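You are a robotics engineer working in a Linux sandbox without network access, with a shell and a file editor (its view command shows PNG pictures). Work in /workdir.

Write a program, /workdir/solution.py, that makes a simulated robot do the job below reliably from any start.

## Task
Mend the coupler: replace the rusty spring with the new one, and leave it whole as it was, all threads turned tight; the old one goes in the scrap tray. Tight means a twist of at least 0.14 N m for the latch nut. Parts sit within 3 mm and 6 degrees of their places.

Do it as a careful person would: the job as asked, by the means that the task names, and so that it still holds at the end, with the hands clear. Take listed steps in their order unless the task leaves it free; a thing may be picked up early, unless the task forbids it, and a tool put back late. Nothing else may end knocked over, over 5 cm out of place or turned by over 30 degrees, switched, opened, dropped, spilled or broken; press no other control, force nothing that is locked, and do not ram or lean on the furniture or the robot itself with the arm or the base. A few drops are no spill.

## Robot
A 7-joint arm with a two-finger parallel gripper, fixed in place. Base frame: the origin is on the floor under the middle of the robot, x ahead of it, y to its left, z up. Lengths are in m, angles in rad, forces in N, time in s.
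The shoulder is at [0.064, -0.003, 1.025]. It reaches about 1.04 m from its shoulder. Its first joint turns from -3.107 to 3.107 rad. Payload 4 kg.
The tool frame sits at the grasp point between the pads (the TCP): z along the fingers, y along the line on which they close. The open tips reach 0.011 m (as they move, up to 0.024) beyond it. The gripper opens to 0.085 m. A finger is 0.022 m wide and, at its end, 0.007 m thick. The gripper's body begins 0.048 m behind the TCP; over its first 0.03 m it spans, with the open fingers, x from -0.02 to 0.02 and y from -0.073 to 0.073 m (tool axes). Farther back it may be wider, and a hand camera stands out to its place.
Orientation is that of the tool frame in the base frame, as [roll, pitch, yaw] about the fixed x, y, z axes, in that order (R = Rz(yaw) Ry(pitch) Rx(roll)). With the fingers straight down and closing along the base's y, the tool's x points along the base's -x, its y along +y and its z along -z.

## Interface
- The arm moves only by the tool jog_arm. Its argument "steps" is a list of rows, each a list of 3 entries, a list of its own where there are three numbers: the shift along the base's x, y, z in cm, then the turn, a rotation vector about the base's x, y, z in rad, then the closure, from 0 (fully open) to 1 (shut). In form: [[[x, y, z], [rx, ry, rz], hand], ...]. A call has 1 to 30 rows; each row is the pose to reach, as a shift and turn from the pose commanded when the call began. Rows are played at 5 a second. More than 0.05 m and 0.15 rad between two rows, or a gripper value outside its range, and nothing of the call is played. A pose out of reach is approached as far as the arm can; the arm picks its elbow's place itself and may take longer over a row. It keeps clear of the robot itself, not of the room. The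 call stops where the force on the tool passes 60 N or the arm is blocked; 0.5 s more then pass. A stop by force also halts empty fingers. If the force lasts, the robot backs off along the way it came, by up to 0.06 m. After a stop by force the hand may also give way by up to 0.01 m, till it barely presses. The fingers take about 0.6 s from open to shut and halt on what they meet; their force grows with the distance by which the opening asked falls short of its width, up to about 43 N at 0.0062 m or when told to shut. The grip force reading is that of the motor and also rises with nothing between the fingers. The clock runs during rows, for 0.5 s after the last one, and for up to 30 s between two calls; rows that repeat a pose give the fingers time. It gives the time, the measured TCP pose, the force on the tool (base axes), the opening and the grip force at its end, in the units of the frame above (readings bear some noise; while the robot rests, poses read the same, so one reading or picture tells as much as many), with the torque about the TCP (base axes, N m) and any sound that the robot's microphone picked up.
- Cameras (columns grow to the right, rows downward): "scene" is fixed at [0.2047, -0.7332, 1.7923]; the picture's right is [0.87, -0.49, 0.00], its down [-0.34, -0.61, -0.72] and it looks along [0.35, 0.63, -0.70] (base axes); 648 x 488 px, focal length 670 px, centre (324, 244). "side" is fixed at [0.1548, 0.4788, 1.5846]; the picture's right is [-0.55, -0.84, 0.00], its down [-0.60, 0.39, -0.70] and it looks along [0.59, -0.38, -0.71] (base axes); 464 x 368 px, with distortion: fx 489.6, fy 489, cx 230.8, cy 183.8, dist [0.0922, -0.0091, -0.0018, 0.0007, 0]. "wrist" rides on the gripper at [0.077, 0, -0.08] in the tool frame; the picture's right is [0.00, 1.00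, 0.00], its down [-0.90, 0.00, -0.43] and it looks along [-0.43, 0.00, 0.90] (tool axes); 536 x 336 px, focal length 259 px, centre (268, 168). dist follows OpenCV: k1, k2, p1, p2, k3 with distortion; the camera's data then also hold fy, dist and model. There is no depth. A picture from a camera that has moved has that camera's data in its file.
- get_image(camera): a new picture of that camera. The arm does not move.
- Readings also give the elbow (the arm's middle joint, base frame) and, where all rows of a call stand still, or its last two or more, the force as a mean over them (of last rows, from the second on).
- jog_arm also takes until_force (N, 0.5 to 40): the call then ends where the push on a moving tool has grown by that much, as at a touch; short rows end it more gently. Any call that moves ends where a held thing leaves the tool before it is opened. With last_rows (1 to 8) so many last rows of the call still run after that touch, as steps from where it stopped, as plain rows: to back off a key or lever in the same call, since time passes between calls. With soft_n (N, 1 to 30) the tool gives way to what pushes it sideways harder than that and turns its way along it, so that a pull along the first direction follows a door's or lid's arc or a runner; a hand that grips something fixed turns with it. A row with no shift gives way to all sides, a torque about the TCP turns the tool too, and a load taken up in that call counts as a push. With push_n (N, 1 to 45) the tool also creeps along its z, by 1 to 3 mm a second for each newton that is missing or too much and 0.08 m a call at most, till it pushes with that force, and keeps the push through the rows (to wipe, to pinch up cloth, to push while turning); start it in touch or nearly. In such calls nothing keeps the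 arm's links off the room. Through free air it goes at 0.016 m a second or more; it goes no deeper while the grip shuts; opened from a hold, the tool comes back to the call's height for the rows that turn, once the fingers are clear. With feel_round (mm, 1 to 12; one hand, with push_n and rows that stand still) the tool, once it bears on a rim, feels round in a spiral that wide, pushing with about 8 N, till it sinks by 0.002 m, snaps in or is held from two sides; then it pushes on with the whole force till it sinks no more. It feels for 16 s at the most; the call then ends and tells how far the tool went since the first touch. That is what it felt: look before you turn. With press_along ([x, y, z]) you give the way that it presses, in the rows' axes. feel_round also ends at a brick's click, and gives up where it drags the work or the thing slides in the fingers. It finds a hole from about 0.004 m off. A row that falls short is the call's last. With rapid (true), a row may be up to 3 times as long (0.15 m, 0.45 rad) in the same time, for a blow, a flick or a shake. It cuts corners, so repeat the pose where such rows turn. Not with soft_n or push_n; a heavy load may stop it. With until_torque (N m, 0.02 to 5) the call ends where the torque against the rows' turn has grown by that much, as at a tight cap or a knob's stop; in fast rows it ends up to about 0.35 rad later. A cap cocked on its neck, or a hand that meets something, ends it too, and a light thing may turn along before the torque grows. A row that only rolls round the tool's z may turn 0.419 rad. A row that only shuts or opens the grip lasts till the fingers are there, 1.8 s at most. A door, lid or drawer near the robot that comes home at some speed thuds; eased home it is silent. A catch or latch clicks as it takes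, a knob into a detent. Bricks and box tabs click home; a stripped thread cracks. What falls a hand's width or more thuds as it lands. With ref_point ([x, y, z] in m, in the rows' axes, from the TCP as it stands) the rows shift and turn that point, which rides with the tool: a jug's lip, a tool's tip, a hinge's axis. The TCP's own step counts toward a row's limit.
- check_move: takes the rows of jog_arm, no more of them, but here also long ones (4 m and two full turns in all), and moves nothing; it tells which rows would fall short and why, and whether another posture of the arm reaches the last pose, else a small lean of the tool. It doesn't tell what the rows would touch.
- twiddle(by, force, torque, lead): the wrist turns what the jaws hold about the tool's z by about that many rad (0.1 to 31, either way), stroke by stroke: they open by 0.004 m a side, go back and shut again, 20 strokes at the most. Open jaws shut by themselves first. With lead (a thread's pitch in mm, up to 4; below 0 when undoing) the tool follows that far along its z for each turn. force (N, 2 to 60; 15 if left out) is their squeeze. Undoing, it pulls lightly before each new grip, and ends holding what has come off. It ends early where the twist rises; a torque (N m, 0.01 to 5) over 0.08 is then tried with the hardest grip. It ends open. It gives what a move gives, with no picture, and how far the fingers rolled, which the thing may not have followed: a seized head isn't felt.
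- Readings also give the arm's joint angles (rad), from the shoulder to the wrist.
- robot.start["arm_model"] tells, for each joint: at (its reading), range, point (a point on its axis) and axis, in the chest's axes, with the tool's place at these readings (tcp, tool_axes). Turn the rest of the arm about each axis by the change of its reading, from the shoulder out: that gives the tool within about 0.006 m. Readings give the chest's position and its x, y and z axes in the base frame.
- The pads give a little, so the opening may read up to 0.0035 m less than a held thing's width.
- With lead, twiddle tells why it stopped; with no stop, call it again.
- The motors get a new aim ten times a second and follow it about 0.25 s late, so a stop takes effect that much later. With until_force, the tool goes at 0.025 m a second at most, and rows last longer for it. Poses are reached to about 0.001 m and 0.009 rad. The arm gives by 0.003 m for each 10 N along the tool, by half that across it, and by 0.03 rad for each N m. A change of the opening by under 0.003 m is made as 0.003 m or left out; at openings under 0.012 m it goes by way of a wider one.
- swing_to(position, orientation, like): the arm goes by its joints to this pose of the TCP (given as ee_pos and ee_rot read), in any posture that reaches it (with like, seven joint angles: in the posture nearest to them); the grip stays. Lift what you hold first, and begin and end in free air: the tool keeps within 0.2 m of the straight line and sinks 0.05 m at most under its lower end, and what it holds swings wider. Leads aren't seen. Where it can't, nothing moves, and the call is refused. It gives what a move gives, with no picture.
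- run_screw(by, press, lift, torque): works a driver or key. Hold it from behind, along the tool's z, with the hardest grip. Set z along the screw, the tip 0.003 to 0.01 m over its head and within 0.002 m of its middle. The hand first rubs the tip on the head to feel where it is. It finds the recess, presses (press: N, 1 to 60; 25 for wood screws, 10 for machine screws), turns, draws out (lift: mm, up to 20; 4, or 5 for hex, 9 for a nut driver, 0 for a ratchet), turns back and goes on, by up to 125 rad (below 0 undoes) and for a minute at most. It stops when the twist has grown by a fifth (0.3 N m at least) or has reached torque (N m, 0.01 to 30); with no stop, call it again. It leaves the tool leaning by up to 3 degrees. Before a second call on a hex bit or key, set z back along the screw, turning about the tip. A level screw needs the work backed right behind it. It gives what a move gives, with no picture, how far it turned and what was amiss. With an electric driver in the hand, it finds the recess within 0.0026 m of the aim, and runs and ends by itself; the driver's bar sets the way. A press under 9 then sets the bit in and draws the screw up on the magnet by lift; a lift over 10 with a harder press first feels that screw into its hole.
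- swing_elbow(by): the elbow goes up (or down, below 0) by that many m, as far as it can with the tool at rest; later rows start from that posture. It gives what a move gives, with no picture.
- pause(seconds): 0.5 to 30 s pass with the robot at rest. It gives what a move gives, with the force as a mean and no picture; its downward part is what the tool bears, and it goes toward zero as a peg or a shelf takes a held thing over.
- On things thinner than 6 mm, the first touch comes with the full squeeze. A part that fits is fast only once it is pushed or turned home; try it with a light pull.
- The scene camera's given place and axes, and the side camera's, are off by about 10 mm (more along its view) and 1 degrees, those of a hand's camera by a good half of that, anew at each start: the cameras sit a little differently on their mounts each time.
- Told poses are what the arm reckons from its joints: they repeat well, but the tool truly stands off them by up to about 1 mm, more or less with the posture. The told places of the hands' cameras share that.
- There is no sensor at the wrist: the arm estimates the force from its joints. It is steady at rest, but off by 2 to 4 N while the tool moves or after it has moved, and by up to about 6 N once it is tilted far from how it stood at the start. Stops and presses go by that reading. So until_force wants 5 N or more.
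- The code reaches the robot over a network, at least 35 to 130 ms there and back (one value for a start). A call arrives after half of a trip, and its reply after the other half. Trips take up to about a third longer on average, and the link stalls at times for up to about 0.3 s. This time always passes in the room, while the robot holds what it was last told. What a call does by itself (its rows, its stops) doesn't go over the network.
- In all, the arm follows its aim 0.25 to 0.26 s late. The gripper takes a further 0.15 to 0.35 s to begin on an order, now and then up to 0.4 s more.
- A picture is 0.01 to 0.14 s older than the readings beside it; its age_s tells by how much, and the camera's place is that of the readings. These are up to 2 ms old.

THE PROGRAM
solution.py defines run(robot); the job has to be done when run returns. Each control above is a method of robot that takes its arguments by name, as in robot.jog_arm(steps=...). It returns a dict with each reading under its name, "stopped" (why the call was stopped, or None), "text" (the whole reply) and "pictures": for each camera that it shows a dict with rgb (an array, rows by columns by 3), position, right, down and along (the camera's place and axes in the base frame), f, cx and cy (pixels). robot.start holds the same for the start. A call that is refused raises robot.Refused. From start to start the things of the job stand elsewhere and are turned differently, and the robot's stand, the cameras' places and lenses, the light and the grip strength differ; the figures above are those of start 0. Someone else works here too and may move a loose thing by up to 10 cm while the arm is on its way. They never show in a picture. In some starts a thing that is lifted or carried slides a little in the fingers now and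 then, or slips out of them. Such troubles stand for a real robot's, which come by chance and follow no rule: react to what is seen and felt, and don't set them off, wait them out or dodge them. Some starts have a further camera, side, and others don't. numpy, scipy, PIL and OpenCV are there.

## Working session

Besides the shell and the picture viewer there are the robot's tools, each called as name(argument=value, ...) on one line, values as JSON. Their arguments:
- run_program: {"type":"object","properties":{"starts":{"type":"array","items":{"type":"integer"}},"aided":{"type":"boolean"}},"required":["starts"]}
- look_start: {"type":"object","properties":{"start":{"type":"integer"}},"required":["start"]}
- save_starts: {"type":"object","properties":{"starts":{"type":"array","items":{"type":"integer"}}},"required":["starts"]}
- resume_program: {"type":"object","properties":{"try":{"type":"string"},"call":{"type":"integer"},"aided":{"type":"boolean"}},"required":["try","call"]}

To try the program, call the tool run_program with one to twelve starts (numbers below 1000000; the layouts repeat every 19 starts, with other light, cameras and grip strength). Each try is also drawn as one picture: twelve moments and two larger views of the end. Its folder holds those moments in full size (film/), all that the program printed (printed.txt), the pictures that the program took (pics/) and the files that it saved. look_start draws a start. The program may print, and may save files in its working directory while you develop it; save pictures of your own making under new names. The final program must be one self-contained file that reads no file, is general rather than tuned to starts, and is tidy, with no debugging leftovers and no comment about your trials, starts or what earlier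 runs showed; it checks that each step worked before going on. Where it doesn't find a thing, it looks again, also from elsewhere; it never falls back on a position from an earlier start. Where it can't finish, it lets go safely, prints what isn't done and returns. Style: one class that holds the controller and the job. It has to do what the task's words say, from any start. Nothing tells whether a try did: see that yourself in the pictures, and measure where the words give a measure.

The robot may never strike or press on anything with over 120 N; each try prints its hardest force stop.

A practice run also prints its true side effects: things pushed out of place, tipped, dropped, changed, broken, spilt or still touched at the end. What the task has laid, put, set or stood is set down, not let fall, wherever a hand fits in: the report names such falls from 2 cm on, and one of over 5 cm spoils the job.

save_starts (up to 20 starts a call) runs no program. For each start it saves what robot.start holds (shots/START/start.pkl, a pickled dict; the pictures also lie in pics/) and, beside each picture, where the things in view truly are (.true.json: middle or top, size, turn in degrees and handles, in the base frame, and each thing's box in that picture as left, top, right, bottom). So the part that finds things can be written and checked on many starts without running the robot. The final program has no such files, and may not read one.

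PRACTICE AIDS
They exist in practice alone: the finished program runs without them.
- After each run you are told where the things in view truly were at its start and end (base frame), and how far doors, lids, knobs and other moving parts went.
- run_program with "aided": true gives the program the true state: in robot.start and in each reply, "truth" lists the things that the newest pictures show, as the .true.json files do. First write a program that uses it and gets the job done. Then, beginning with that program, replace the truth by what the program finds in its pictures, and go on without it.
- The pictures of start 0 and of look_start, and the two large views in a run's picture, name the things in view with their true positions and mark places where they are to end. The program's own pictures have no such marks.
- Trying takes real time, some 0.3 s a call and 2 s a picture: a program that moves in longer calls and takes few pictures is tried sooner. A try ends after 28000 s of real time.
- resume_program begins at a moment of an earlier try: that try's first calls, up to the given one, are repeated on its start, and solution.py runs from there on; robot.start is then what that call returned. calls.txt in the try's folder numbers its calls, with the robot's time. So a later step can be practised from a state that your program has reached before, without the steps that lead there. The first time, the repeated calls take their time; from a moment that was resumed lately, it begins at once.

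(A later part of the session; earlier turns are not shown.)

```bash
cd /workdir && ls && wc -l src/*.py && cat dev/build.sh && cat src/a_head.py
```

```text
dev
pics
runs
shots
solution.py
src
src0
src1
src2
src3
src4
start0
v
  347 src/a_head.py
  490 src/b_vision.py
  930 src/c_job.py
 1767 total
#!/bin/bash
# usage: build.sh [extra dev files]
cd /workdir; cat src/a_head.py src/b_vision.py src/c_job.py "$@" > solution.py; python3 -m pyflakes solution.py 2>/dev/null | head; python3 -c "import ast;ast.parse(open('solution.py').read())"; wc -l solution.py
"""Mend the ball coupler: swap its rusty latch spring for the new one.

On the coupler's stud sit, from the bottom up: spring, clamp, washer, nut. The stud's frame has its
origin on top of the stud and its x toward the coupler's tail. A part's frame has its origin in the
middle of its hole, on its underside.
"""
import contextlib
import functools
import itertools
import math
from types import SimpleNamespace

import cv2
import numpy as np
from scipy.ndimage import distance_transform_edt, map_coordinates
from scipy.optimize import least_squares
from scipy.spatial.transform import Rotation

MM = 0.001
UP = np.array([0.0, 0.0, 1.0])

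# The arm: its shoulder, the hand's length from the wrist to the TCP, and how far the wrist may go.
SHOULDER = np.array([0.06, 0.0, 1.025])
HAND_LENGTH = 0.3095
WRIST_REACH = 0.72
FULL_OPENING = 85 * MM
FINGER_WIDTH = 22 * MM
# How far the hand may tilt about its closing line near the bench, with its camera down and up.
LEAST_TILT, MOST_TILT = -0.62, 1.0
# How far a part may slide in the fingers without being lost.
SLIDE = 10 * MM
# Fingers that shut farther than this hold no part.
LEAST_WIDTH = 11 * MM

# The bench's height is a first guess that a touch on the stud corrects.
BENCH_Z = 0.740
BENCH_COLOUR = np.array([137.5, 110.0, 82.0])
STUD_TOP = 117 * MM
TRAY_FLOOR, TRAY_RIM = 4 * MM, 22 * MM
# A nut that is not yet screwed on rests this far below the stud's top.
THREAD_START = -9 * MM
PITCH_MM = 1.5
TIGHT_TORQUE = 0.3

# Each part's size, where its underside sits below the stud's top, how far above its underside the fingertips grip it,
# how wide they open for that, and the score at which a picture is taken to show it.
PARTS = {
    "old spring": SimpleNamespace(width=17.6 * MM, height=34 * MM, seat=-67 * MM, grip=18 * MM, opening=30 * MM, score=0.35),
    "new spring": SimpleNamespace(width=17.6 * MM, height=34 * MM, seat=-67 * MM, grip=18 * MM, opening=32 * MM, score=0.62),
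    "clamp": SimpleNamespace(width=38 * MM, height=12 * MM, seat=-33 * MM, grip=1 * MM, opening=50 * MM, score=0.45),
    "washer": SimpleNamespace(width=30 * MM, height=3 * MM, seat=-21 * MM, grip=0.8 * MM, opening=35 * MM, score=0.6),
    "nut": SimpleNamespace(width=19 * MM, height=14 * MM, seat=-18 * MM, grip=1 * MM, opening=32 * MM, score=0.5),
}

# The middle and the half sides of the box round the clamp.
CLAMP_MIDDLE, CLAMP_HALF = np.array([-9.5, 0, 6]) * MM, np.array([27.5, 19, 6]) * MM

# The coupler as boxes (lower and upper corner, mm, in the stud's frame): base plate, cup, channel floor, walls, stud.
COUPLER = np.array([[[-111, -55, -117], [146, 55, -106]], [[-95, -37, -106], [-21, 37, -35]], [[-33, -38, -106], [150, 38, -67]],
                    [[-58, -38, -67], [45, -33, -35]], [[-58, 33, -67], [45, 38, -35]],
                    [[45, -38, -67], [150, -33, -13]], [[45, 33, -67], [150, 38, -13]], [[-5, -5, -67], [5, 5, 0]]]) * MM
# The middle of the bowl's rim, in the cup.
BOWL = np.array([-58, 0, -35]) * MM
# Where a part can come to rest on the coupler (mm): from x, to x, half width, level. These are the cup, the channel and the base plate.
LEDGES = np.array([[-80, -36, 22, -56.5], [-30, 150, 33, -67], [-111, 146, 55, -106]]) * MM
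# While the clamp is on, a part can also lodge between it and the top of a wall.
BESIDE_CLAMP = np.array([-36, 22, 38, -34]) * MM


# ---------------------------------------------------------------- geometry
def wrap(angle, period=2 * math.pi):
    return (angle + period / 2) % period - period / 2


def heading(angle):
    return np.array([math.cos(angle), math.sin(angle), 0.0])


def bearing(point):
    """The direction of a point as seen from the shoulder."""
    return math.atan2(point[1] - SHOULDER[1], point[0] - SHOULDER[0])


def apart(one, other):
    """Level distance between points."""
    return np.linalg.norm((np.asarray(one) - other)[..., :2], axis=-1)


def at(point, z):
    return np.array([point[0], point[1], z])


def turn(vector):
    return Rotation.from_rotvec(vector).as_matrix()


def turn_between(start, end):
    return Rotation.from_matrix(end[:3, :3] @ start[:3, :3].T).as_rotvec()


def swing(start, end):
    """The shortest rotation vector from one unit vector to another."""
    axis = np.cross(start, end)
    size = np.linalg.norm(axis)
    return axis / size * math.atan2(size, start @ end) if size > 1e-9 else np.zeros(3)


def frame(position, axes=None):
    pose = np.eye(4)
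    pose[:3, 3] = position
    if axes is not None:
        pose[:3, :3] = axes
    return pose


def upright(position, yaw=0.0):
    return frame(position, turn(UP * yaw))


def shifted(pose, shift):
    return frame(shift) @ pose


def raised(pose, z):
    return frame(at(pose[:3, 3], z), pose[:3, :3])


def nudge(pose, step):
    """The pose after a shift and a turn (six numbers) in its own axes."""
    return pose @ frame(step[:3], turn(step[3:]))


def carry(pose, points):
    return np.asarray(points) @ pose[:3, :3].T + pose[:3, 3]


def yaw_of(pose):
    return math.atan2(pose[1, 0], pose[0, 0])


def box_corners(xs, ys, zs):
    return np.array([[x, y, z] for x in xs for y in ys for z in zs])


def circle(radius, z, count=24):
    angles = np.arange(count) * 2 * math.pi / count
    return np.stack([radius * np.cos(angles), radius * np.sin(angles), np.full(count, z)], 1)


def cylinder(radius, low, high):
    return np.vstack([circle(radius, low), circle(radius, high)])


def outside(points, low, high):
    """How far points lie outside a box. One that is square in plan stands for the cylinder in it."""
    beyond = np.maximum(low - points, points - high)
    length, width, _ = high - low
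    if abs(length - width) < 0.5 * MM:
        beyond = np.stack([apart(points, (low + high) / 2) - width / 2, beyond[..., 2]], -1)
    return np.linalg.norm(np.maximum(beyond, 0), axis=-1) + np.minimum(beyond.max(-1), 0)


# ---------------------------------------------------------------- the hand
def tool_pose(position, azimuth, lean=(0.0, 0.0, 0.0)):
    """Fingers down with the camera toward `azimuth`, then leant by a rotation vector."""
    c, s = math.cos(azimuth), math.sin(azimuth)
    return frame(position, turn(lean) @ np.array([[c, s, 0.0], [s, -c, 0.0], [0.0, 0.0, -1.0]]))


def tilted(tool, tilt):
    """The tool pose turned about its closing line, so that the camera goes up."""
    return nudge(tool, [0, 0, 0, 0, tilt, 0])


def drawn_back(tool, z):
    """The tool pose moved, as steeply as can be square to its closing line, till the TCP is at this height."""
    way = UP - tool[:3, 1] * tool[2, 1]
    return shifted(tool, way * (z - tool[2, 3]) / way[2])


def tilt_of(tool):
    return math.asin(tool[2, 0])


def azimuth_and_lean(tool):
    lean = swing(-UP, tool[:3, 2])
    return yaw_of(turn(-lean) @ tool[:3, :3]), lean


def outward_lean(position, angle):
    return np.cross(-UP, heading(bearing(position))) * angle


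def wrist_of(tool):
    return tool[:3, 3] - HAND_LENGTH * tool[:3, 2]


def reachable(tool, shifts=0.0):
    return np.linalg.norm(wrist_of(tool) + shifts - SHOULDER, axis=-1) <= WRIST_REACH


def within_reach(tool):
    """The same tool pose, leant outward about the TCP as far as the arm needs."""
    for angle in np.arange(0, 1.0, 0.01):
        leant = frame(tool[:3, 3], turn(outward_lean(tool[:3, 3], angle)) @ tool[:3, :3])
        if reachable(leant):
            break
    return leant


def tip_reach(opening):
    """How far the fingertips stand beyond the TCP."""
    return MM * float(np.interp(opening / MM, [0, 15, 25, 35, 45, 60, 85], [24.5, 24.6, 24.3, 23.4, 22.2, 19.2, 11.3]))


def finger_solids(tool, opening):
    """Boxes that enclose the fingers as the hand camera sees them."""
    half, tip = opening / 2, tip_reach(opening)
    boxes = []
    for side in (-1, 1):
        boxes.append(box_corners((-13 * MM, 13 * MM), (side * (half - MM), side * (half + 9 * MM)), (tip - 40 * MM, tip + 2 * MM)))
        boxes.append(box_corners((-15 * MM, 15 * MM), (side * half, side * (half + 18 * MM)), (tip - 50 * MM, tip - 9 * MM)))
        boxes.append(box_corners((-21 * MM, 21 * MM), (side * (half - 4 * MM), side * (half + 45 * MM)), (-70 * MM, tip - 39 * MM)))
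    return [carry(tool, box) for box in boxes]


@functools.cache
def hand_points(opening):
    """Points on the fingers, the gripper's body, the camera and the wrist, in the tool frame."""
    half, tip = opening / 2 / MM, tip_reach(opening) / MM
    sections = np.array([(-78, 30, 64 + 0.22 * half), (-63, 20, 58 + 0.37 * half), (-48, 20, 50 + 0.54 * half), (-33, 19, 41 + 0.7 * half),
                         (tip - 42, 15, half + 22), (tip - 26, 13, half + 16), (tip - 12, 12, half + 14), (tip, 11, half + 7)])
    points = [box_corners((60, 88), np.linspace(-45, 45, 5), (-72,)), box_corners((100, -68), (-45, 0, 45), (-97,))]
    points += [circle(50, z, 12) for z in (-105, -150, -200, -250, -310, -350)]
    for z in np.linspace(-78, tip, 18):
        x, y = (np.interp(z, sections[:, 0], sections[:, k]) for k in (1, 2))
        ys = np.linspace(half, y, 4 if z > -20 else 7)
        points.append(box_corners(np.linspace(-x, x, 5), [*ys, *-ys], (z,)))
    return np.vstack(points) * MM


# ---------------------------------------------------------------- the parts
def solid(part):
    """The corners of a part's convex hull."""
    size = PARTS[part]
    if part == "clamp":
        return CLAMP_MIDDLE + CLAMP_HALF * box_corners(*[(-1, 1)] * 3)
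    if part == "nut":
        return np.vstack([circle(10.97 * MM, 0, 6), circle(10.97 * MM, 10.8 * MM, 6), circle(8 * MM, size.height)])
    return cylinder(size.width / 2, 0, size.height)


def middle(part, pose):
    return carry(pose, UP * PARTS[part].height / 2)


def lowest(part, pose):
    return carry(pose, solid(part))[:, 2].min()


def highest(part, pose):
    return carry(pose, solid(part))[:, 2].max()


def resting_poses(part, place):
    """The ways in which a part can rest on a level surface, with its middle over this place."""
    ways = [(0.0, 0.0)]
    if "spring" in part:
        ways += [(math.pi / 2, yaw) for yaw in np.arange(18) * math.pi / 18]
    if part == "nut":
        ways = [(pitch, yaw) for pitch in (0.0, math.pi) for yaw in np.arange(4) * math.pi / 12]
        ways += [(math.pi / 2, yaw) for yaw in np.arange(24) * math.pi / 12] + [(0.75 * math.pi, yaw) for yaw in np.arange(12) * math.pi / 6]
    poses = [frame(np.zeros(3), Rotation.from_euler("zyz", [math.pi / 2, pitch, yaw]).as_matrix()) for pitch, yaw in ways]
    return [shifted(pose, place - at(middle(part, pose), lowest(part, pose))) for pose in poses]


def opening_for(part, pose, tool):
    """The opening at which the fingers just pass a resting part."""
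    if part == "washer":
        return PARTS[part].opening
    across = carry(np.linalg.inv(tool) @ pose, solid(part))[:, 1]
    return min(round(2 * np.abs(across).max() + 11 * MM, 3), FULL_OPENING)


def standing(pose):
    return abs(pose[2, 2]) > 0.9


def right_way_up(part, pose):
    return pose[2, 2] > 0.9 or (standing(pose) and part != "nut")


def grip_pose(part, pose, azimuth, tilt=0.0, side=0.0):
    """The tool pose that grips a resting part, which then sits `side` along the tool's x."""
    rise = middle(part, pose)[2] - lowest(part, pose) - (PARTS[part].grip if standing(pose) else 1 * MM)
    depth = (rise - (FINGER_WIDTH / 2 + side * np.sign(tilt)) * abs(math.sin(tilt))) / math.cos(tilt)
    return tilted(tool_pose(middle(part, pose), azimuth), tilt) @ frame([-side, 0, depth - tip_reach(PARTS[part].width)])


def box_grips(pose):
    """Grips more or less square to any two faces of the clamp, however it lies."""
    box = pose @ frame(CLAMP_MIDDLE)
    for across in [*box[:3, :3].T, *-box[:3, :3].T]:
        level = tool_pose(box[:3, 3], math.atan2(across[0], -across[1]))
        square = frame(box[:3, 3], turn(swing(level[:3, 1], across)) @ level[:3, :3])
        for roll, tilt, twist in itertools.product((0.0, 0.3, -0.3), (0.0, 0.3, -0.3, 0.6), (0.0, 0.35, -0.35, 0.7, -0.7)):
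            middled = nudge(square, [0, 0, 0, roll, tilt, twist])
            if abs(middled[2, 1]) > 0.6 or (roll and twist):
                continue
            opening = opening_for("clamp", pose, middled)
            tips = box_corners((-FINGER_WIDTH / 2, FINGER_WIDTH / 2), (-opening / 2, opening / 2), (0,))
            for side, depth in itertools.product((0, 8, -8, 16, -16), (5, 1, -5, -12)):
                ends = middled @ frame([side * MM, 0, depth * MM])
                pinched = carry(np.linalg.inv(box) @ ends, -3 * MM * UP)
                if np.all(np.abs(pinched) < CLAMP_HALF) and carry(ends, tips)[:, 2].min() > lowest("clamp", pose) + 0.5 * MM:
                    yield ends @ frame(-UP * tip_reach(opening - 11 * MM))


def placing_pose(part, hold, place, azimuth, tilt):
    """The tool pose at which a held part, or else a fingertip, meets the surface at `place`."""
    tool = tilted(tool_pose(np.zeros(3), azimuth), tilt)
    tips = carry(tool, box_corners((-FINGER_WIDTH / 2, FINGER_WIDTH / 2), (0,), (tip_reach(PARTS[part].width),)))
    return shifted(tool, place - at(middle(part, tool @ hold), min(lowest(part, tool @ hold), tips[:, 2].min())))


def righting_tilt(part, hold, tilt):
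    """The tilt that lays the clamp lowest, or gives another part, gripped at `tilt`, a quarter turn toward upright if it can."""
    if part == "clamp":
        return min(np.arange(-12, 21) / 20, key=lambda angle: carry(placing_pose(part, hold, 0 * UP, 0.0, angle) @ hold, CLAMP_MIDDLE)[2] + 2 * MM * abs(angle))
    turned = float(np.clip(tilt - math.copysign(math.pi / 2, tilt), LEAST_TILT, MOST_TILT))
    before, after = ((tilted(tool_pose(np.zeros(3), 0.0), angle) @ hold)[2, 2] for angle in (tilt, turned))
    gain = after - before if part == "nut" else abs(after) - abs(before)
    return turned if abs(turned - tilt) > 1.39 and gain > 0.5 else tilt


def turning_grips(part, pose, azimuths):
    """The grips, with the camera toward one of these azimuths, from which a fallen part can be turned toward upright."""
    grips = [grip_pose(part, pose, azimuth, tilt, -math.copysign(3 * MM, tilt)) for azimuth in azimuths for tilt in (-0.57, -0.42, 0.8, 0.95)]
    return [tool for tool in grips if righting_tilt(part, np.linalg.inv(tool) @ pose, tilt_of(tool)) != tilt_of(tool)]


def next_grips(part, pose, azimuth):
    """The grips of which one will be needed for a part that is put down in this pose, with the camera toward `azimuth`."""
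    if part == "clamp":
        return [grip_pose(part, pose, yaw_of(pose))]
    return [] if right_way_up(part, pose) else turning_grips(part, pose, (azimuth, azimuth + math.pi))
```

```bash
cd /workdir && cat src/b_vision.py
```

```text
# ---------------------------------------------------------------- pictures
def colour_gains(picture):
    """Factors on red, green and blue that give the bench top its usual colour."""
    r, g, b = cv2.split(picture["rgb"].astype(np.float32))
    bench = (r > 1.1 * g) & (r < 1.45 * g) & (b < 0.87 * g) & (b > 0.62 * g) & (g > 40)
    return BENCH_COLOUR / np.median(picture["rgb"][bench], axis=0) if bench.mean() > 0.04 else np.ones(3)


def make_view(picture, gains):
    """A picture with its colours balanced and its lens straightened."""
    rgb = cv2.GaussianBlur((picture["rgb"] * gains).astype(np.float32), (0, 0), 0.6)
    lens = np.array([[picture["f"], 0, picture["cx"]], [0, picture.get("fy", picture["f"]), picture["cy"]], [0, 0, 1.0]])
    if np.any(picture.get("dist", 0)):
        rgb = cv2.undistort(rgb, lens, np.asarray(picture["dist"], float))
    axes = Rotation.from_matrix(np.stack([picture[k] for k in ("right", "down", "along")], 1)).as_matrix()
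    return SimpleNamespace(rgb=rgb, lens=lens, pose=frame(picture["position"], axes), hidden=np.zeros(rgb.shape[:2], np.uint8))


def project(view, points, pose=None):
    pose = view.pose if pose is None else pose
    local = (np.asarray(points) - pose[:3, 3]) @ pose[:3, :3]
    return (local / np.maximum(local[..., 2:], 1e-3) @ view.lens.T)[..., :2]


def on_level(view, pixels, z):
    """Where the rays through these pixels meet a level plane."""
    pixels = np.asarray(pixels, float)
    rays = np.concatenate([pixels, np.ones_like(pixels[..., :1])], -1) @ np.linalg.inv(view.lens).T @ view.pose[:3, :3].T
    return view.pose[:3, 3] + rays * ((z - view.pose[2, 3]) / np.minimum(rays[..., 2:], -1e-3))


def shade(view, solids):
    """Mask of the pixels that these convex solids (arrays of corners) cover."""
    mask = np.zeros(view.hidden.shape, np.uint8)
    for corners in solids:
        cv2.fillConvexPoly(mask, cv2.convexHull(np.clip(project(view, corners), -2000, 2000).round().astype(np.int32)), 1)
    return mask


def plan_view(view, image, centre, half, pixel):
    """Resample an image onto the level square round `centre`; rows run along y, columns along x."""
    steps = np.arange(-round(half / pixel), round(half / pixel) + 1) * pixel
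    xs, ys = np.meshgrid(steps, steps)
    points = centre + np.stack([xs, ys, np.zeros_like(xs)], -1)
    pixels = project(view, points).astype(np.float32)
    return cv2.remap(image.astype(np.float32), pixels, None, cv2.INTER_LINEAR), points


def opened(mask, size):
    """A mask without its parts that are narrower than `size` pixels."""
    return cv2.morphologyEx(mask.astype(np.uint8), cv2.MORPH_OPEN, cv2.getStructuringElement(cv2.MORPH_ELLIPSE, (size, size))) > 0


def closed(image):
    return cv2.morphologyEx(image, cv2.MORPH_CLOSE, np.ones((3, 3)))


def tint(view, name):
    """How strongly each pixel shows a colour, from 0 to 1, whatever its brightness."""
    r, g, b = cv2.split(view.rgb)
    level = g + 8
    if name == "brass":
        value = ((2 * g - r - b) / level - 0.08) / 0.12 * (r > 0.92 * g)
    elif name == "dark brass":
        value = ((g - b) / level - 0.27) / 0.2 * (g > 0.58 * r) * (r > 0.92 * g)
    elif name == "blue":
        value = ((b - r) / (b + r + 16) - 0.08) / 0.1
    elif name == "red":
        value = ((r + b - 2 * g) / level - 0.25) / 0.2 * (r > 1.3 * b) * (g - b < 0.17 * (r - b))
    elif name == "rust":
        value = ((r - g) / level - 0.32) / 0.14 * (g - b > 0.17 * (r - b))
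    elif name == "grey":
        value = (0.26 - np.hypot(r - g, b - g) / level) / 0.12
    else:
        value = (0.2 - np.hypot(r - 1.25 * g, b - 0.745 * g) / level) / 0.1 * (g > 45) * (g < 175)
    return np.clip(value, 0, 1) * (view.hidden == 0)


def contrast(view, part):
    """An image, linear in colour, that is higher on the part than round it."""
    r, g, b = cv2.split(view.rgb)
    if part == "clamp":
        return np.maximum(2 * g - r - b, 0)
    if part == "nut":
        return np.maximum(b - r, 0)
    if part == "new spring":
        return closed(-np.abs(b - r))
    if part == "old spring":
        return closed(40 * tint(view, "rust"))
    return -np.abs(b - r)


# ---------------------------------------------------------------- outlines
def round_wall(radius, low, high, count=36):
    """Samples of a wall as rows of x, y, outward x, outward y, lower z, upper z."""
    out = circle(1.0, 0.0, count)[:, :2]
    return np.hstack([out * radius, out, np.tile([low, high], (count, 1))])


def clamp_wall():
    rows = [[17.6, y, 1, 0, 0, 12] for y in np.linspace(-16, 16, 13)]
    for side in (-1, 1):
        rows += [[x, side * 18.8, 0, side, 0, 12] for x in np.linspace(-33, 15, 15)]
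    rows += [[-54 + 24.7 * math.cos(a), 24.7 * math.sin(a), -math.cos(a), -math.sin(a), 0, 12] for a in np.linspace(-0.6, 0.6, 11)]
    return np.array(rows) * [MM, MM, 1, 1, MM, MM]


# Of the nut, its blue collar is tracked.
WALL = {"clamp": clamp_wall(), "washer": round_wall(14.5 * MM, 0, 3 * MM), "nut": round_wall(7.95 * MM, 10.8 * MM, 14 * MM),
        "new spring": round_wall(8.85 * MM, 0.7 * MM, 33.3 * MM), "old spring": round_wall(8.85 * MM, 0.7 * MM, 33.3 * MM)}
# What shows of the assembled latch, by height over the clamp's underside, and what hides parts of it.
STACK = [("clamp", 0.0), ("washer", 12 * MM), ("nut", 15 * MM)]
STACK_SOLIDS = [cylinder(12 * MM, 15 * MM, 27 * MM), cylinder(9.5 * MM, 27 * MM, 30 * MM), cylinder(6 * MM, 20 * MM, 34 * MM)]


def outline(view, part, pose):
    """Points on the part's silhouette in its own frame, and the outline's direction at each."""
    eye = carry(np.linalg.inv(pose), view.pose[:3, 3])
    wall = WALL[part]
    facing = np.sum((eye[:2] - wall[:, :2]) * wall[:, 2:4], 1) > 0
    points = np.column_stack([wall[:, :2], np.where(facing, wall[:, 4], wall[:, 5])])
    along = np.column_stack([-wall[:, 3], wall[:, 2], np.zeros(len(wall))])
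    for k in np.flatnonzero(facing != np.roll(facing, 1)) if "spring" in part else ():
        points = np.vstack([points, [[*wall[k, :2], z] for z in np.linspace(*wall[k, 4:], 10)]])
        along = np.vstack([along, np.tile(-UP if facing[k] else UP, (10, 1))])
    if part != "clamp":
        return points, along
    # The clamp's sides mirror what is round them, so only the tail's lower edge can be trusted, over the bright channel.
    usable = ~facing | ((wall[:, 2] > 0.99) & (pose[2, 3] > BENCH_Z + STUD_TOP / 2))
    return points[usable], along[usable]


def find_edges(view, image, pose, points, along, reach, blind):
    """For outline points, the nearest place across the outline where the image falls off."""
    pixels = project(view, carry(pose, points))
    tangent = project(view, carry(pose, points + 0.1 * MM * along)) - pixels
    normal = np.column_stack([-tangent[:, 1], tangent[:, 0]]) / np.linalg.norm(tangent, axis=1)[:, None]
    offsets = np.arange(-reach - 1.5, reach + 1.51, 0.5)
    probes = (pixels[:, None] + normal[:, None] * offsets[:, None]).transpose(2, 0, 1)[::-1]
    profile = map_coordinates(image, probes, order=1, mode="nearest")
    fall = profile[:, :-4] - profile[:, 4:]
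    offsets = offsets[2:-2]
    best = 1 + np.argmax((fall * np.exp(-0.5 * (offsets / (reach + 1)) ** 2))[:, 1:-1], 1)
    before, peak, after = (fall[np.arange(len(best)), best + k] for k in (-1, 0, 1))
    offset = offsets[best] + 0.5 * np.clip((after - before) / (2 * np.maximum(2 * peak - before - after, 1e-3)), -1, 1)
    seen = map_coordinates(blind, probes[:, :, len(offsets) // 2 + 2], order=0, cval=1) == 0
    good = seen & (peak > 7)
    return SimpleNamespace(points=points[good], pixels=(pixels + normal * offset[:, None])[good], normals=normal[good], visible=int(seen.sum()))


def edge_errors(view, edges, pose, camera=None):
    return np.sum((project(view, carry(pose, edges.points), camera) - edges.pixels) * edges.normals, 1)


def fit_outline(view, parts, pose, spread, solids=(), reaches=(6, 3, 2)):
    """Fit a rigid stack, given as (part, height over the stack's frame) pairs, to the edges in a view.

    `spread` is how far each of the pose's six numbers may be off. `solids` are corner arrays in the
    stack's frame that hide all parts but the nut. Returns the pose, the share of the outline that was
    found, and the edges.
    """
    images = {part: contrast(view, part) for part, _ in parts}
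    spread = np.asarray(spread, float)
    step = np.zeros(6)
    for reach in reaches:
        now = nudge(pose, step * spread)
        covered = view.hidden | shade(view, [carry(now, corners) for corners in solids])
        found = []
        for part, lift in parts:
            points, along = outline(view, part, now @ frame(UP * lift))
            found.append(find_edges(view, images[part], now, points + UP * lift, along, reach, view.hidden if part == "nut" else covered))
        edges = SimpleNamespace(**{key: np.vstack([getattr(one, key) for one in found]) for key in ("points", "pixels", "normals")})
        step = least_squares(lambda x: np.append(edge_errors(view, edges, nudge(pose, x * spread)), 0.7 * x), step,
                             loss="soft_l1", f_scale=0.5, max_nfev=12).x
    pose = nudge(pose, step * spread)
    close = np.abs(edge_errors(view, edges, pose)) < max(1.0, 0.8 * MM * pixels_per_metre(view, pose[:3, 3]))
    return pose, close.sum() / max(sum(one.visible for one in found), 12), edges


# ---------------------------------------------------------------- finding things
def blobs(mask, points, smallest, largest):
    """Middles and masks of the patches of a plan view whose area lies in a range."""
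    cell = (points[0, 1, 0] - points[0, 0, 0]) ** 2
    count, labels, stats, _ = cv2.connectedComponentsWithStats(mask.astype(np.uint8))
    return [(points[labels == k].mean(0), labels == k) for k in range(1, count) if smallest < stats[k, cv2.CC_STAT_AREA] * cell < largest]


def coupler_candidates(view, bench_z):
    """Brass patches of the clamp's size that lie amid steel, with bench top farther round; best first."""
    centre = np.array([0.2, 0.0, bench_z + STUD_TOP + PARTS["washer"].seat])
    brass, points = plan_view(view, tint(view, "brass"), centre, 0.9, 3 * MM)
    grey, bench = (plan_view(view, tint(view, name), centre, 0.9, 3 * MM)[0] for name in ("grey", "bench"))
    ranked = []
    for place, patch in blobs(closed(brass) > 0.5, points, 400e-6, 4500e-6):
        away = np.linalg.norm(points - place, axis=2)
        area = brass[patch].sum() * (3 * MM) ** 2
        ranked.append((min(area / 1200e-6, 1) * grey[(away > 0.03) & (away < 0.05)].mean() * bench[(away > 0.09) & (away < 0.14)].mean(), place))
    return [place for score, place in sorted(ranked, key=lambda item: -item[0]) if score > 0.02]


def match_clamp(view, centre, half):
    """The upright clamp's likeliest pose in a square, and a score up to 1."""
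    pixel = 1.5 * MM
    brass, points = plan_view(view, tint(view, "brass"), centre + UP * PARTS["clamp"].height, half, pixel)
    xs, ys = np.meshgrid(*[np.arange(-34, 35) * pixel / MM] * 2)
    best = (-1.0, None)
    for yaw in np.arange(48) * math.pi / 24:
        x, y = xs * math.cos(yaw) + ys * math.sin(yaw), ys * math.cos(yaw) - xs * math.sin(yaw)
        body = (x < 18) & (x > -37) & (abs(y) < 19) & (np.hypot(x + 54, y) > 24.7)
        face = body & (np.hypot(x, y) > 15)
        rim = (~body & (x < 28) & (x > -45) & (abs(y) < 27)) | (np.hypot(x, y) < 13)
        score = cv2.filter2D(brass, -1, (face / face.sum() - rim / rim.sum()).astype(np.float32), borderType=cv2.BORDER_CONSTANT)
        peak = np.unravel_index(np.argmax(score), score.shape)
        if score[peak] > best[0]:
            best = (float(score[peak]), upright(at(points[peak], centre[2]), yaw))
    return best[1], best[0]


def find_stack(view, guess, half):
    """The assembled latch's pose and edges in a square round a guess of the clamp's place, or None."""
    matches = [match_clamp(view, guess + UP * lift * MM, half) for lift in (0, -8, 8, -16, 16)]
    fits = [fit_outline(view, STACK, pose, [5 * MM, 5 * MM, 5 * MM, 0.02, 0.02, 0.15], STACK_SOLIDS) for pose, score in matches if score > 0.45]
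    pose, share, edges = max(fits, key=lambda fit: fit[1], default=(None, 0.0, None))
    return SimpleNamespace(pose=pose, edges=edges) if share > 0.6 else None


def nose_first(views, pose):
    """The clamp's pose, or that turned end for end: whichever puts its hole and its hollow nose where less brass shows."""
    hollows = box_corners((-35, -33, -2, 2), (-3, 3), (6,)) * MM
    return min((pose, pose @ upright(2 * at(CLAMP_MIDDLE, 0), math.pi)), key=lambda one: sum(
        map_coordinates(tint(view, "brass"), project(view, carry(one, hollows)).T[::-1], order=1).sum() for view in views))


def fit_flat(view, part, guess):
    """The exact pose of a part that stands near a guess and on its level, or None where too little of its outline shows."""
    pose, share, _ = fit_outline(view, [(part, 0)], guess, [3 * MM, 3 * MM, 0.01 * MM, 0.001, 0.001, 0.1 if part == "clamp" else 0.001])
    return upright(pose[:3, 3], yaw_of(pose)) if share > (0.7 if part == "clamp" else 0.5) else None


def brass_patches(view, z):
    """Middles (on this level) and convex outlines (in pixels) of the brass patches that are as big and as stout as the clamp."""
    mask = (tint(view, "dark brass") > 0.5) | ((tint(view, "brass") > 0.5) & (view.rgb[..., 1] > 100))
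    labels = cv2.connectedComponents(closed(mask.astype(np.uint8)))[1] * opened(mask, 5)
    found = []
    for patch in (labels == k for k in np.unique(labels)[1:]):
        hull = cv2.convexHull(cv2.findNonZero(patch.astype(np.uint8))).reshape(-1, 2)
        centre, sides, _ = cv2.minAreaRect(on_level(view, hull, z)[:, :2].astype(np.float32))
        if min(sides) > 12 * MM and 30 * MM < max(sides) < 110 * MM and patch.sum() > 0.4 * cv2.contourArea(hull):
            found.append((at(centre, z), hull))
    return found


def fit_box(views, place):
    """The clamp's pose, however it lies, from its silhouettes near a place in several views; None where they do not suit it."""
    eyes, rays, normal, moment = [], [], 0.0, 0.0
    for view in views:
        centre, hull = min(brass_patches(view, place[2]), key=lambda patch: apart(patch[0], place), default=(None, None))
        if centre is None or apart(centre, place) > 60 * MM:
            continue
        lengths = np.append(0, np.cumsum(np.linalg.norm(np.roll(hull, -1, 0) - hull, axis=1)))
        pixels = np.column_stack([np.interp(np.arange(40) * lengths[-1] / 40, lengths, np.append(line, line[0])) for line in hull.T])
        blind = cv2.dilate(view.hidden, np.ones((7, 7)), borderValue=1)
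        rays.append(on_level(view, pixels[map_coordinates(blind, pixels.T[::-1], order=0) == 0], 0.0) - view.pose[:3, 3])
        eyes.append(np.tile(view.pose[:3, 3], (len(rays[-1]), 1)))
        sight = centre - view.pose[:3, 3]
        across = np.eye(3) - np.outer(sight, sight) / (sight @ sight)
        normal, moment = normal + across, moment + across @ centre
    if len(rays) < 2:
        return None
    eyes, rays = np.vstack(eyes), np.vstack(rays)

    def clearance(x):
        """How far each ray passes the box, in mm. A ray that cuts it counts less, since the box may be hidden there."""
        axes = turn(x[3:] / 30)
        normals = np.cross((rays @ axes)[:, None], np.eye(3))
        offsets = np.abs(np.sum(normals * ((eyes - x[:3] * MM) @ axes)[:, None], 2)) - np.abs(normals) @ CLAMP_HALF
        gaps = np.max(offsets / np.maximum(np.linalg.norm(normals, axis=2), 1e-6), 1) / MM
        return np.maximum(gaps, 0.5 * gaps)

    turns = [(yaw, pitch, roll) for yaw in (0, 45, 90, 135) for pitch, roll in ((0, 0), (50, 0), (-50, 0), (0, 50), (0, -50), (0, 90), (85, 0))]
    starts = [np.append(np.linalg.solve(normal, moment) / MM, 30 * vector) for vector in Rotation.from_euler("ZYX", turns, degrees=True).as_rotvec()]
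    best = min((least_squares(clearance, start, loss="soft_l1", f_scale=0.7, max_nfev=30) for start in starts), key=lambda fit: fit.cost)
    axes = turn(best.x[3:] / 30)
    pose = frame(best.x[:3] * MM, axes if axes[2, 2] > 0 else axes * [1, -1, -1]) @ frame(-CLAMP_MIDDLE)
    return nose_first(views, pose) if np.percentile(np.abs(best.fun), 70) < 1.2 else None


def find_tray(view, bench_z):
    """Middle, yaw and half sides of the red tray's rim, or None where it isn't seen whole and amid bench top."""
    for contour in cv2.findContours((tint(view, "red") > 0.5).astype(np.uint8), cv2.RETR_EXTERNAL, cv2.CHAIN_APPROX_SIMPLE)[0]:
        rim = on_level(view, contour[:, 0], bench_z + TRAY_RIM)[:, :2].astype(np.float32)
        centre, sides, angle = cv2.minAreaRect(rim)
        if 0.115 < min(sides) < 0.145 and 0.145 < max(sides) < 0.18 and cv2.contourArea(rim) > 0.75 * np.prod(sides):
            around = project(view, at(centre, bench_z) + circle(0.11, 0))
            if map_coordinates(tint(view, "bench"), around.T[::-1], order=0, cval=0.5).mean() > 0.45:
                return SimpleNamespace(pose=upright(at(centre, bench_z + TRAY_FLOOR), math.radians(angle)), half=np.array(sides) / 2)
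    return None


def pixels_per_metre(view, point):
    return view.lens[0, 0] / max((point - view.pose[:3, 3]) @ view.pose[:3, 2], 0.05)


def edge_field(rgb):
    """The edges of a picture as cosine and sine of twice their angle, and as a strength that levels off at 1."""
    gx, gy = (cv2.Sobel(rgb, cv2.CV_32F, *order) / 8 for order in ((1, 0), (0, 1)))
    xx, yy, xy = (gx * gx).mean(2), (gy * gy).mean(2), (gx * gy).mean(2)
    return np.dstack([xx - yy, 2 * xy, xx + yy]) / (xx + yy + (1.5 + 0.025 * rgb.mean(2)) ** 2)[..., None]


def cues(view, part, steel, scale):
    """The layers in which a part is matched, and a map of where to try that; `steel` masks the coupler."""
    edges = edge_field(view.rgb) * (view.hidden == 0)[..., None]
    mean = cv2.GaussianBlur(edges, (0, 0), 6 * MM * scale)
    knotty = mean[..., 2] - np.hypot(mean[..., 0], mean[..., 1])
    if part in ("nut", "washer"):
        return np.dstack([edges[..., :2], tint(view, "blue"), tint(view, "grey") * (steel == 0)]), knotty
    if part == "new spring":
        green = view.rgb[..., 1]
        rough = cv2.morphologyEx(green, cv2.MORPH_GRADIENT, np.ones((3, 3))) / (cv2.blur(green, (5, 5)) + 20)
        coloured = cv2.dilate(np.maximum(tint(view, "rust"), tint(view, "brass")), np.ones((3, 3)))
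        rough = np.clip((rough - 0.1) / 0.15, 0, 1) * (view.hidden == 0)
        layer = np.where(steel > 0, rough * (1 - coloured), np.sqrt(rough * closed(tint(view, "grey"))))
    else:
        layer = tint(view, "rust")
    size = 2 * round(1.6 * MM * scale) + 1
    layer = cv2.morphologyEx(layer.astype(np.float32), cv2.MORPH_CLOSE, np.ones((size, size)))
    return layer[..., None], np.minimum(cv2.GaussianBlur(layer, (0, 0), 6 * MM * scale), knotty)


def template(view, part, pose, corner, size):
    """Weights on the layers of `cues` for a part at this pose, in a square of the picture, and the score without any cue."""
    canvas = np.zeros((size, size, 3), np.uint8)

    def fill(points, colour):
        pixels = cv2.convexHull((16 * (project(view, carry(pose, points)) - corner)).round().astype(np.int32))
        cv2.fillConvexPoly(canvas, pixels, colour, cv2.LINE_AA, 4)

    fill(solid(part), (255, 255, 255))
    inside = canvas[..., 0] > 200
    away = distance_transform_edt(~inside) / pixels_per_metre(view, pose[:3, 3])
    ring = (away > MM) & (away < 7 * MM)
    ring = ring / max(ring.sum(), 1)
    if "spring" in part:
        return (inside / max(inside.sum(), 1) - ring)[..., None], 0.0
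    eye = carry(np.linalg.inv(pose), view.pose[:3, 3])
    height = PARTS[part].height
    if part == "nut":
        canvas[:] = 0
        hexagon, collar = solid(part)[:12], cylinder(8 * MM, 10.8 * MM, height)
        fill(collar, (0, 0, 255))
        fill(hexagon, (255, 255, 255))
        for k in range(6):
            if eye @ heading((k + 0.5) * math.pi / 3) > 9.5 * MM:
                fill(hexagon[[k, (k + 1) % 6, k + 6, (k + 1) % 6 + 6]], (60 + 50 * (k % 3),) * 3)
        if eye[2] > 10.8 * MM:
            fill(collar, (0, 0, 255))
    if not 0 < eye[2] < height:
        fill(circle(5.7 * MM, height * (eye[2] > 0)), (0, 0, 0))
    picture = cv2.GaussianBlur(canvas.astype(np.float32), (0, 0), 0.6)
    edges = edge_field(picture / 8)
    blue = (picture[..., 2] - picture[..., 0]) / 255
    area = max(inside.sum(), 1)
    collar = blue / max(blue.sum(), 0.1 * area)
    weights = np.dstack([1.4 * edges[..., :2] / max(edges[..., 2].sum(), 1), 0.55 * collar - 0.8 * (inside - blue) / area, -0.6 * ring])
    return weights, -0.1 * (part == "nut") - 0.1 * collar.sum()


def coiled(view, pose):
    """How well the edges on a spring at this pose run round its axis, from -1 to 1."""
    rings = np.vstack([circle(8 * MM, z) for z in np.linspace(3 * MM, 31 * MM, 15)])
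    eye = carry(np.linalg.inv(pose), view.pose[:3, 3])[:2]
    rings = rings[rings[:, :2] @ eye > 4 * MM * np.linalg.norm(eye)]
    pixels = project(view, carry(pose, rings))
    angle = 2 * np.arctan2(*(project(view, carry(pose, rings @ turn(UP * 0.01))) - pixels).T[::-1])
    cosine, sine = (map_coordinates(layer, pixels.T[::-1], order=1) for layer in cv2.split(edge_field(view.rgb))[:2])
    return -float(np.mean(cosine * np.cos(angle) + sine * np.sin(angle)))


def match(view, layers, part, poses, reach):
    """Of these poses, each slid on its level by up to `reach`, the one that suits the layers best, and a score up to about 1."""
    centre = middle(part, poses[0])
    scale = pixels_per_metre(view, centre)
    half, margin = math.ceil(0.032 * scale), math.ceil(reach * scale)
    corner = project(view, centre).round() - half
    size = 2 * (half + margin) + 1
    window = cv2.warpAffine(layers.astype(np.float32), np.hstack([np.eye(2), margin - corner[:, None]]), (size, size))
    best = (-math.inf, None)
    for pose in poses:
        weights, base = template(view, part, pose, corner, 2 * half + 1)
        _, score, _, shift = cv2.minMaxLoc(cv2.matchTemplate(window, weights.astype(np.float32), cv2.TM_CCORR))
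        place = middle(part, pose)
        found = shifted(pose, on_level(view, project(view, place) + shift - margin, place[2]) - place)
        best = max(best, (score + base, found), key=lambda item: item[0])
    return best[1], best[0] + (0.5 * coiled(view, best[1]) if part == "new spring" else 0.0)


def find_on_stud(view, part, seat):
    """The pose of a part that a view shows on the stud, at or near its seat, or None."""
    if "spring" in part:
        layers, _ = cues(view, part, np.ones_like(view.hidden), pixels_per_metre(view, seat[:3, 3]))
        return seat if match(view, layers, part, [seat], 2 * MM)[1] > PARTS[part].score - 0.1 else None
    guesses = [shifted(seat, UP * lift * MM) for lift in ((0, 5, 10) if part == "nut" else (0,))]
    if part == "clamp":
        guesses = [seat, match_clamp(view, seat[:3, 3], 0.06)[0]]
    spread = [2 * MM, 2 * MM, 3 * MM if part == "nut" else 0.5 * MM, 0.02, 0.02, 0.1]
    if part == "nut":
        spread[:2] = 0.3 * MM, 0.3 * MM
    pose, share, _ = max((fit_outline(view, [(part, 0)], guess, spread) for guess in guesses), key=lambda fit: fit[1])
    return upright(at(seat[:3, 3], pose[2, 3]), yaw_of(pose)) if share > 0.5 and apart(pose[:3, 3], seat[:3, 3]) < 5 * MM else None


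def track_coupler(before, stud, now, guess):
    """The stud's pose in a second view, which is matched to a first one along the coupler's walls and cup; None where they differ."""
    points = box_corners(np.arange(-110, 140, 1.5), np.arange(-48, 49, 1.5), (-28,)) * MM
    points = points[(np.abs(points[:, 1]) > 31 * MM) | (points[:, 0] < -75 * MM)]

    def sample(view, image, pose):
        return map_coordinates(image, project(view, carry(pose, points)).T[::-1], order=1, cval=1)

    def moved(x):
        return guess @ upright(at(x * MM, 0), x[2] * 0.01)

    warmths = [np.tanh(2 * (view.rgb[..., 0] - view.rgb[..., 2]) / (view.rgb[..., 1] + 20)) for view in (before, now)]
    x = np.zeros(3)
    for blur in (8, 3, 1):
        first, second = (cv2.GaussianBlur(warmth, (0, 0), blur) for warmth in warmths)
        seen = sample(before, before.hidden, stud) + sample(now, now.hidden, moved(x)) == 0
        wanted = sample(before, first, stud)
        fit = least_squares(lambda x: (sample(now, second, moved(x)) - wanted)[seen], x, loss="soft_l1", f_scale=0.05, max_nfev=25)
        x = fit.x
    return moved(x) if np.abs(fit.fun).mean() < 0.07 else None


def peaks(image, spacing, least):
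    """Pixels at which an image is highest within `spacing` pixels, highest first."""
    size = 2 * int(spacing) + 1
    rows, columns = np.nonzero((image >= cv2.dilate(image, np.ones((size, size)))) & (image > least))
    return np.column_stack([columns, rows])[np.argsort(-image[rows, columns])]


# ---------------------------------------------------------------- hand camera calibration
def pad_outline(opening):
    """The inner and rear edges of the two grey fingertips, in the tool frame, and their directions."""
    rear = tip_reach(opening) - 38.8 * MM
    points, along = [], []
    for side in (-1, 1):
        points += [[11 * MM, side * (opening / 2 + 2 * MM), rear + z * MM] for z in np.linspace(4, 34, 12)]
        points += [[11 * MM, side * (opening / 2 + y * MM), rear] for y in np.linspace(3.2, 6.2, 5)]
        along += [[0, 0, -side]] * 12 + [[0, 1, 0]] * 5
    return np.array(points), np.array(along, float)


def find_pads(views):
    """Edges of the open fingertips in each view, after a search over the camera's shift on its mount."""
    points, along = pad_outline(views[0].opening)
    inward = np.where(along[:, 1:2] > 0, [0, 0, 1], np.sign(points[:, 1:2]) * [0, 1, 0]) * 1.4 * MM
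    shifts = np.stack(np.meshgrid(*[np.arange(-24, 25) * MM] * 2, np.arange(-34, 35, 2) * MM), -1).reshape(-1, 1, 3)
    score = np.inf
    for view in views:
        grey, dark = (map_coordinates(view.rgb[..., 1], project(view, carry(view.tool, points + way * inward - shifts), view.told).T[::-1],
                                      order=0, cval=255).T for way in (1, -1))
        score = np.minimum(score, np.clip((grey - dark) / (grey + dark + 10), -0.1, 0.25) * (dark < 80) * (grey < 255))
    shift = shifts[np.argmax(score.mean(1)), 0]
    found = []
    for view in views:
        moved = SimpleNamespace(lens=view.lens, pose=frame(view.told[:3, 3] + view.tool[:3, :3] @ shift, view.told[:3, :3]))
        found.append(find_edges(moved, 2 * view.rgb[..., 1], view.tool, points, along, 4, 0 * view.hidden))
    return found


def calibrate(views, stack_edges, stack, height_spread):
    """The camera's error on its mount, the stack's pose and the misfit in pixels, from views in like postures."""
    pads = find_pads(views)
    scale = np.array([MM] * 3 + [0.01] * 3)

    def misfit(x):
        pose = upright(stack[:3, 3] + x[6:9] * MM, yaw_of(stack) + x[9] * 0.01)
        rows = []
        for view, on_stack, on_pads in zip(views, stack_edges, pads):
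            camera = nudge(view.told, x[:6] * scale)
            rows += [edge_errors(view, on_stack, pose, camera), edge_errors(view, on_pads, view.tool, camera)]
        return np.concatenate(rows + [x[:3] / 12, x[3:6] / 1.2, x[8:9] * MM / height_spread])

    fit = least_squares(misfit, np.zeros(10), loss="soft_l1", f_scale=0.5)
    pose = upright(stack[:3, 3] + fit.x[6:9] * MM, yaw_of(stack) + fit.x[9] * 0.01)
    enough = min(len(edges.points) for edges in pads) >= 12
    return fit.x[:6] * scale, pose, float(np.percentile(np.abs(fit.fun), 75)) if enough else math.inf
```

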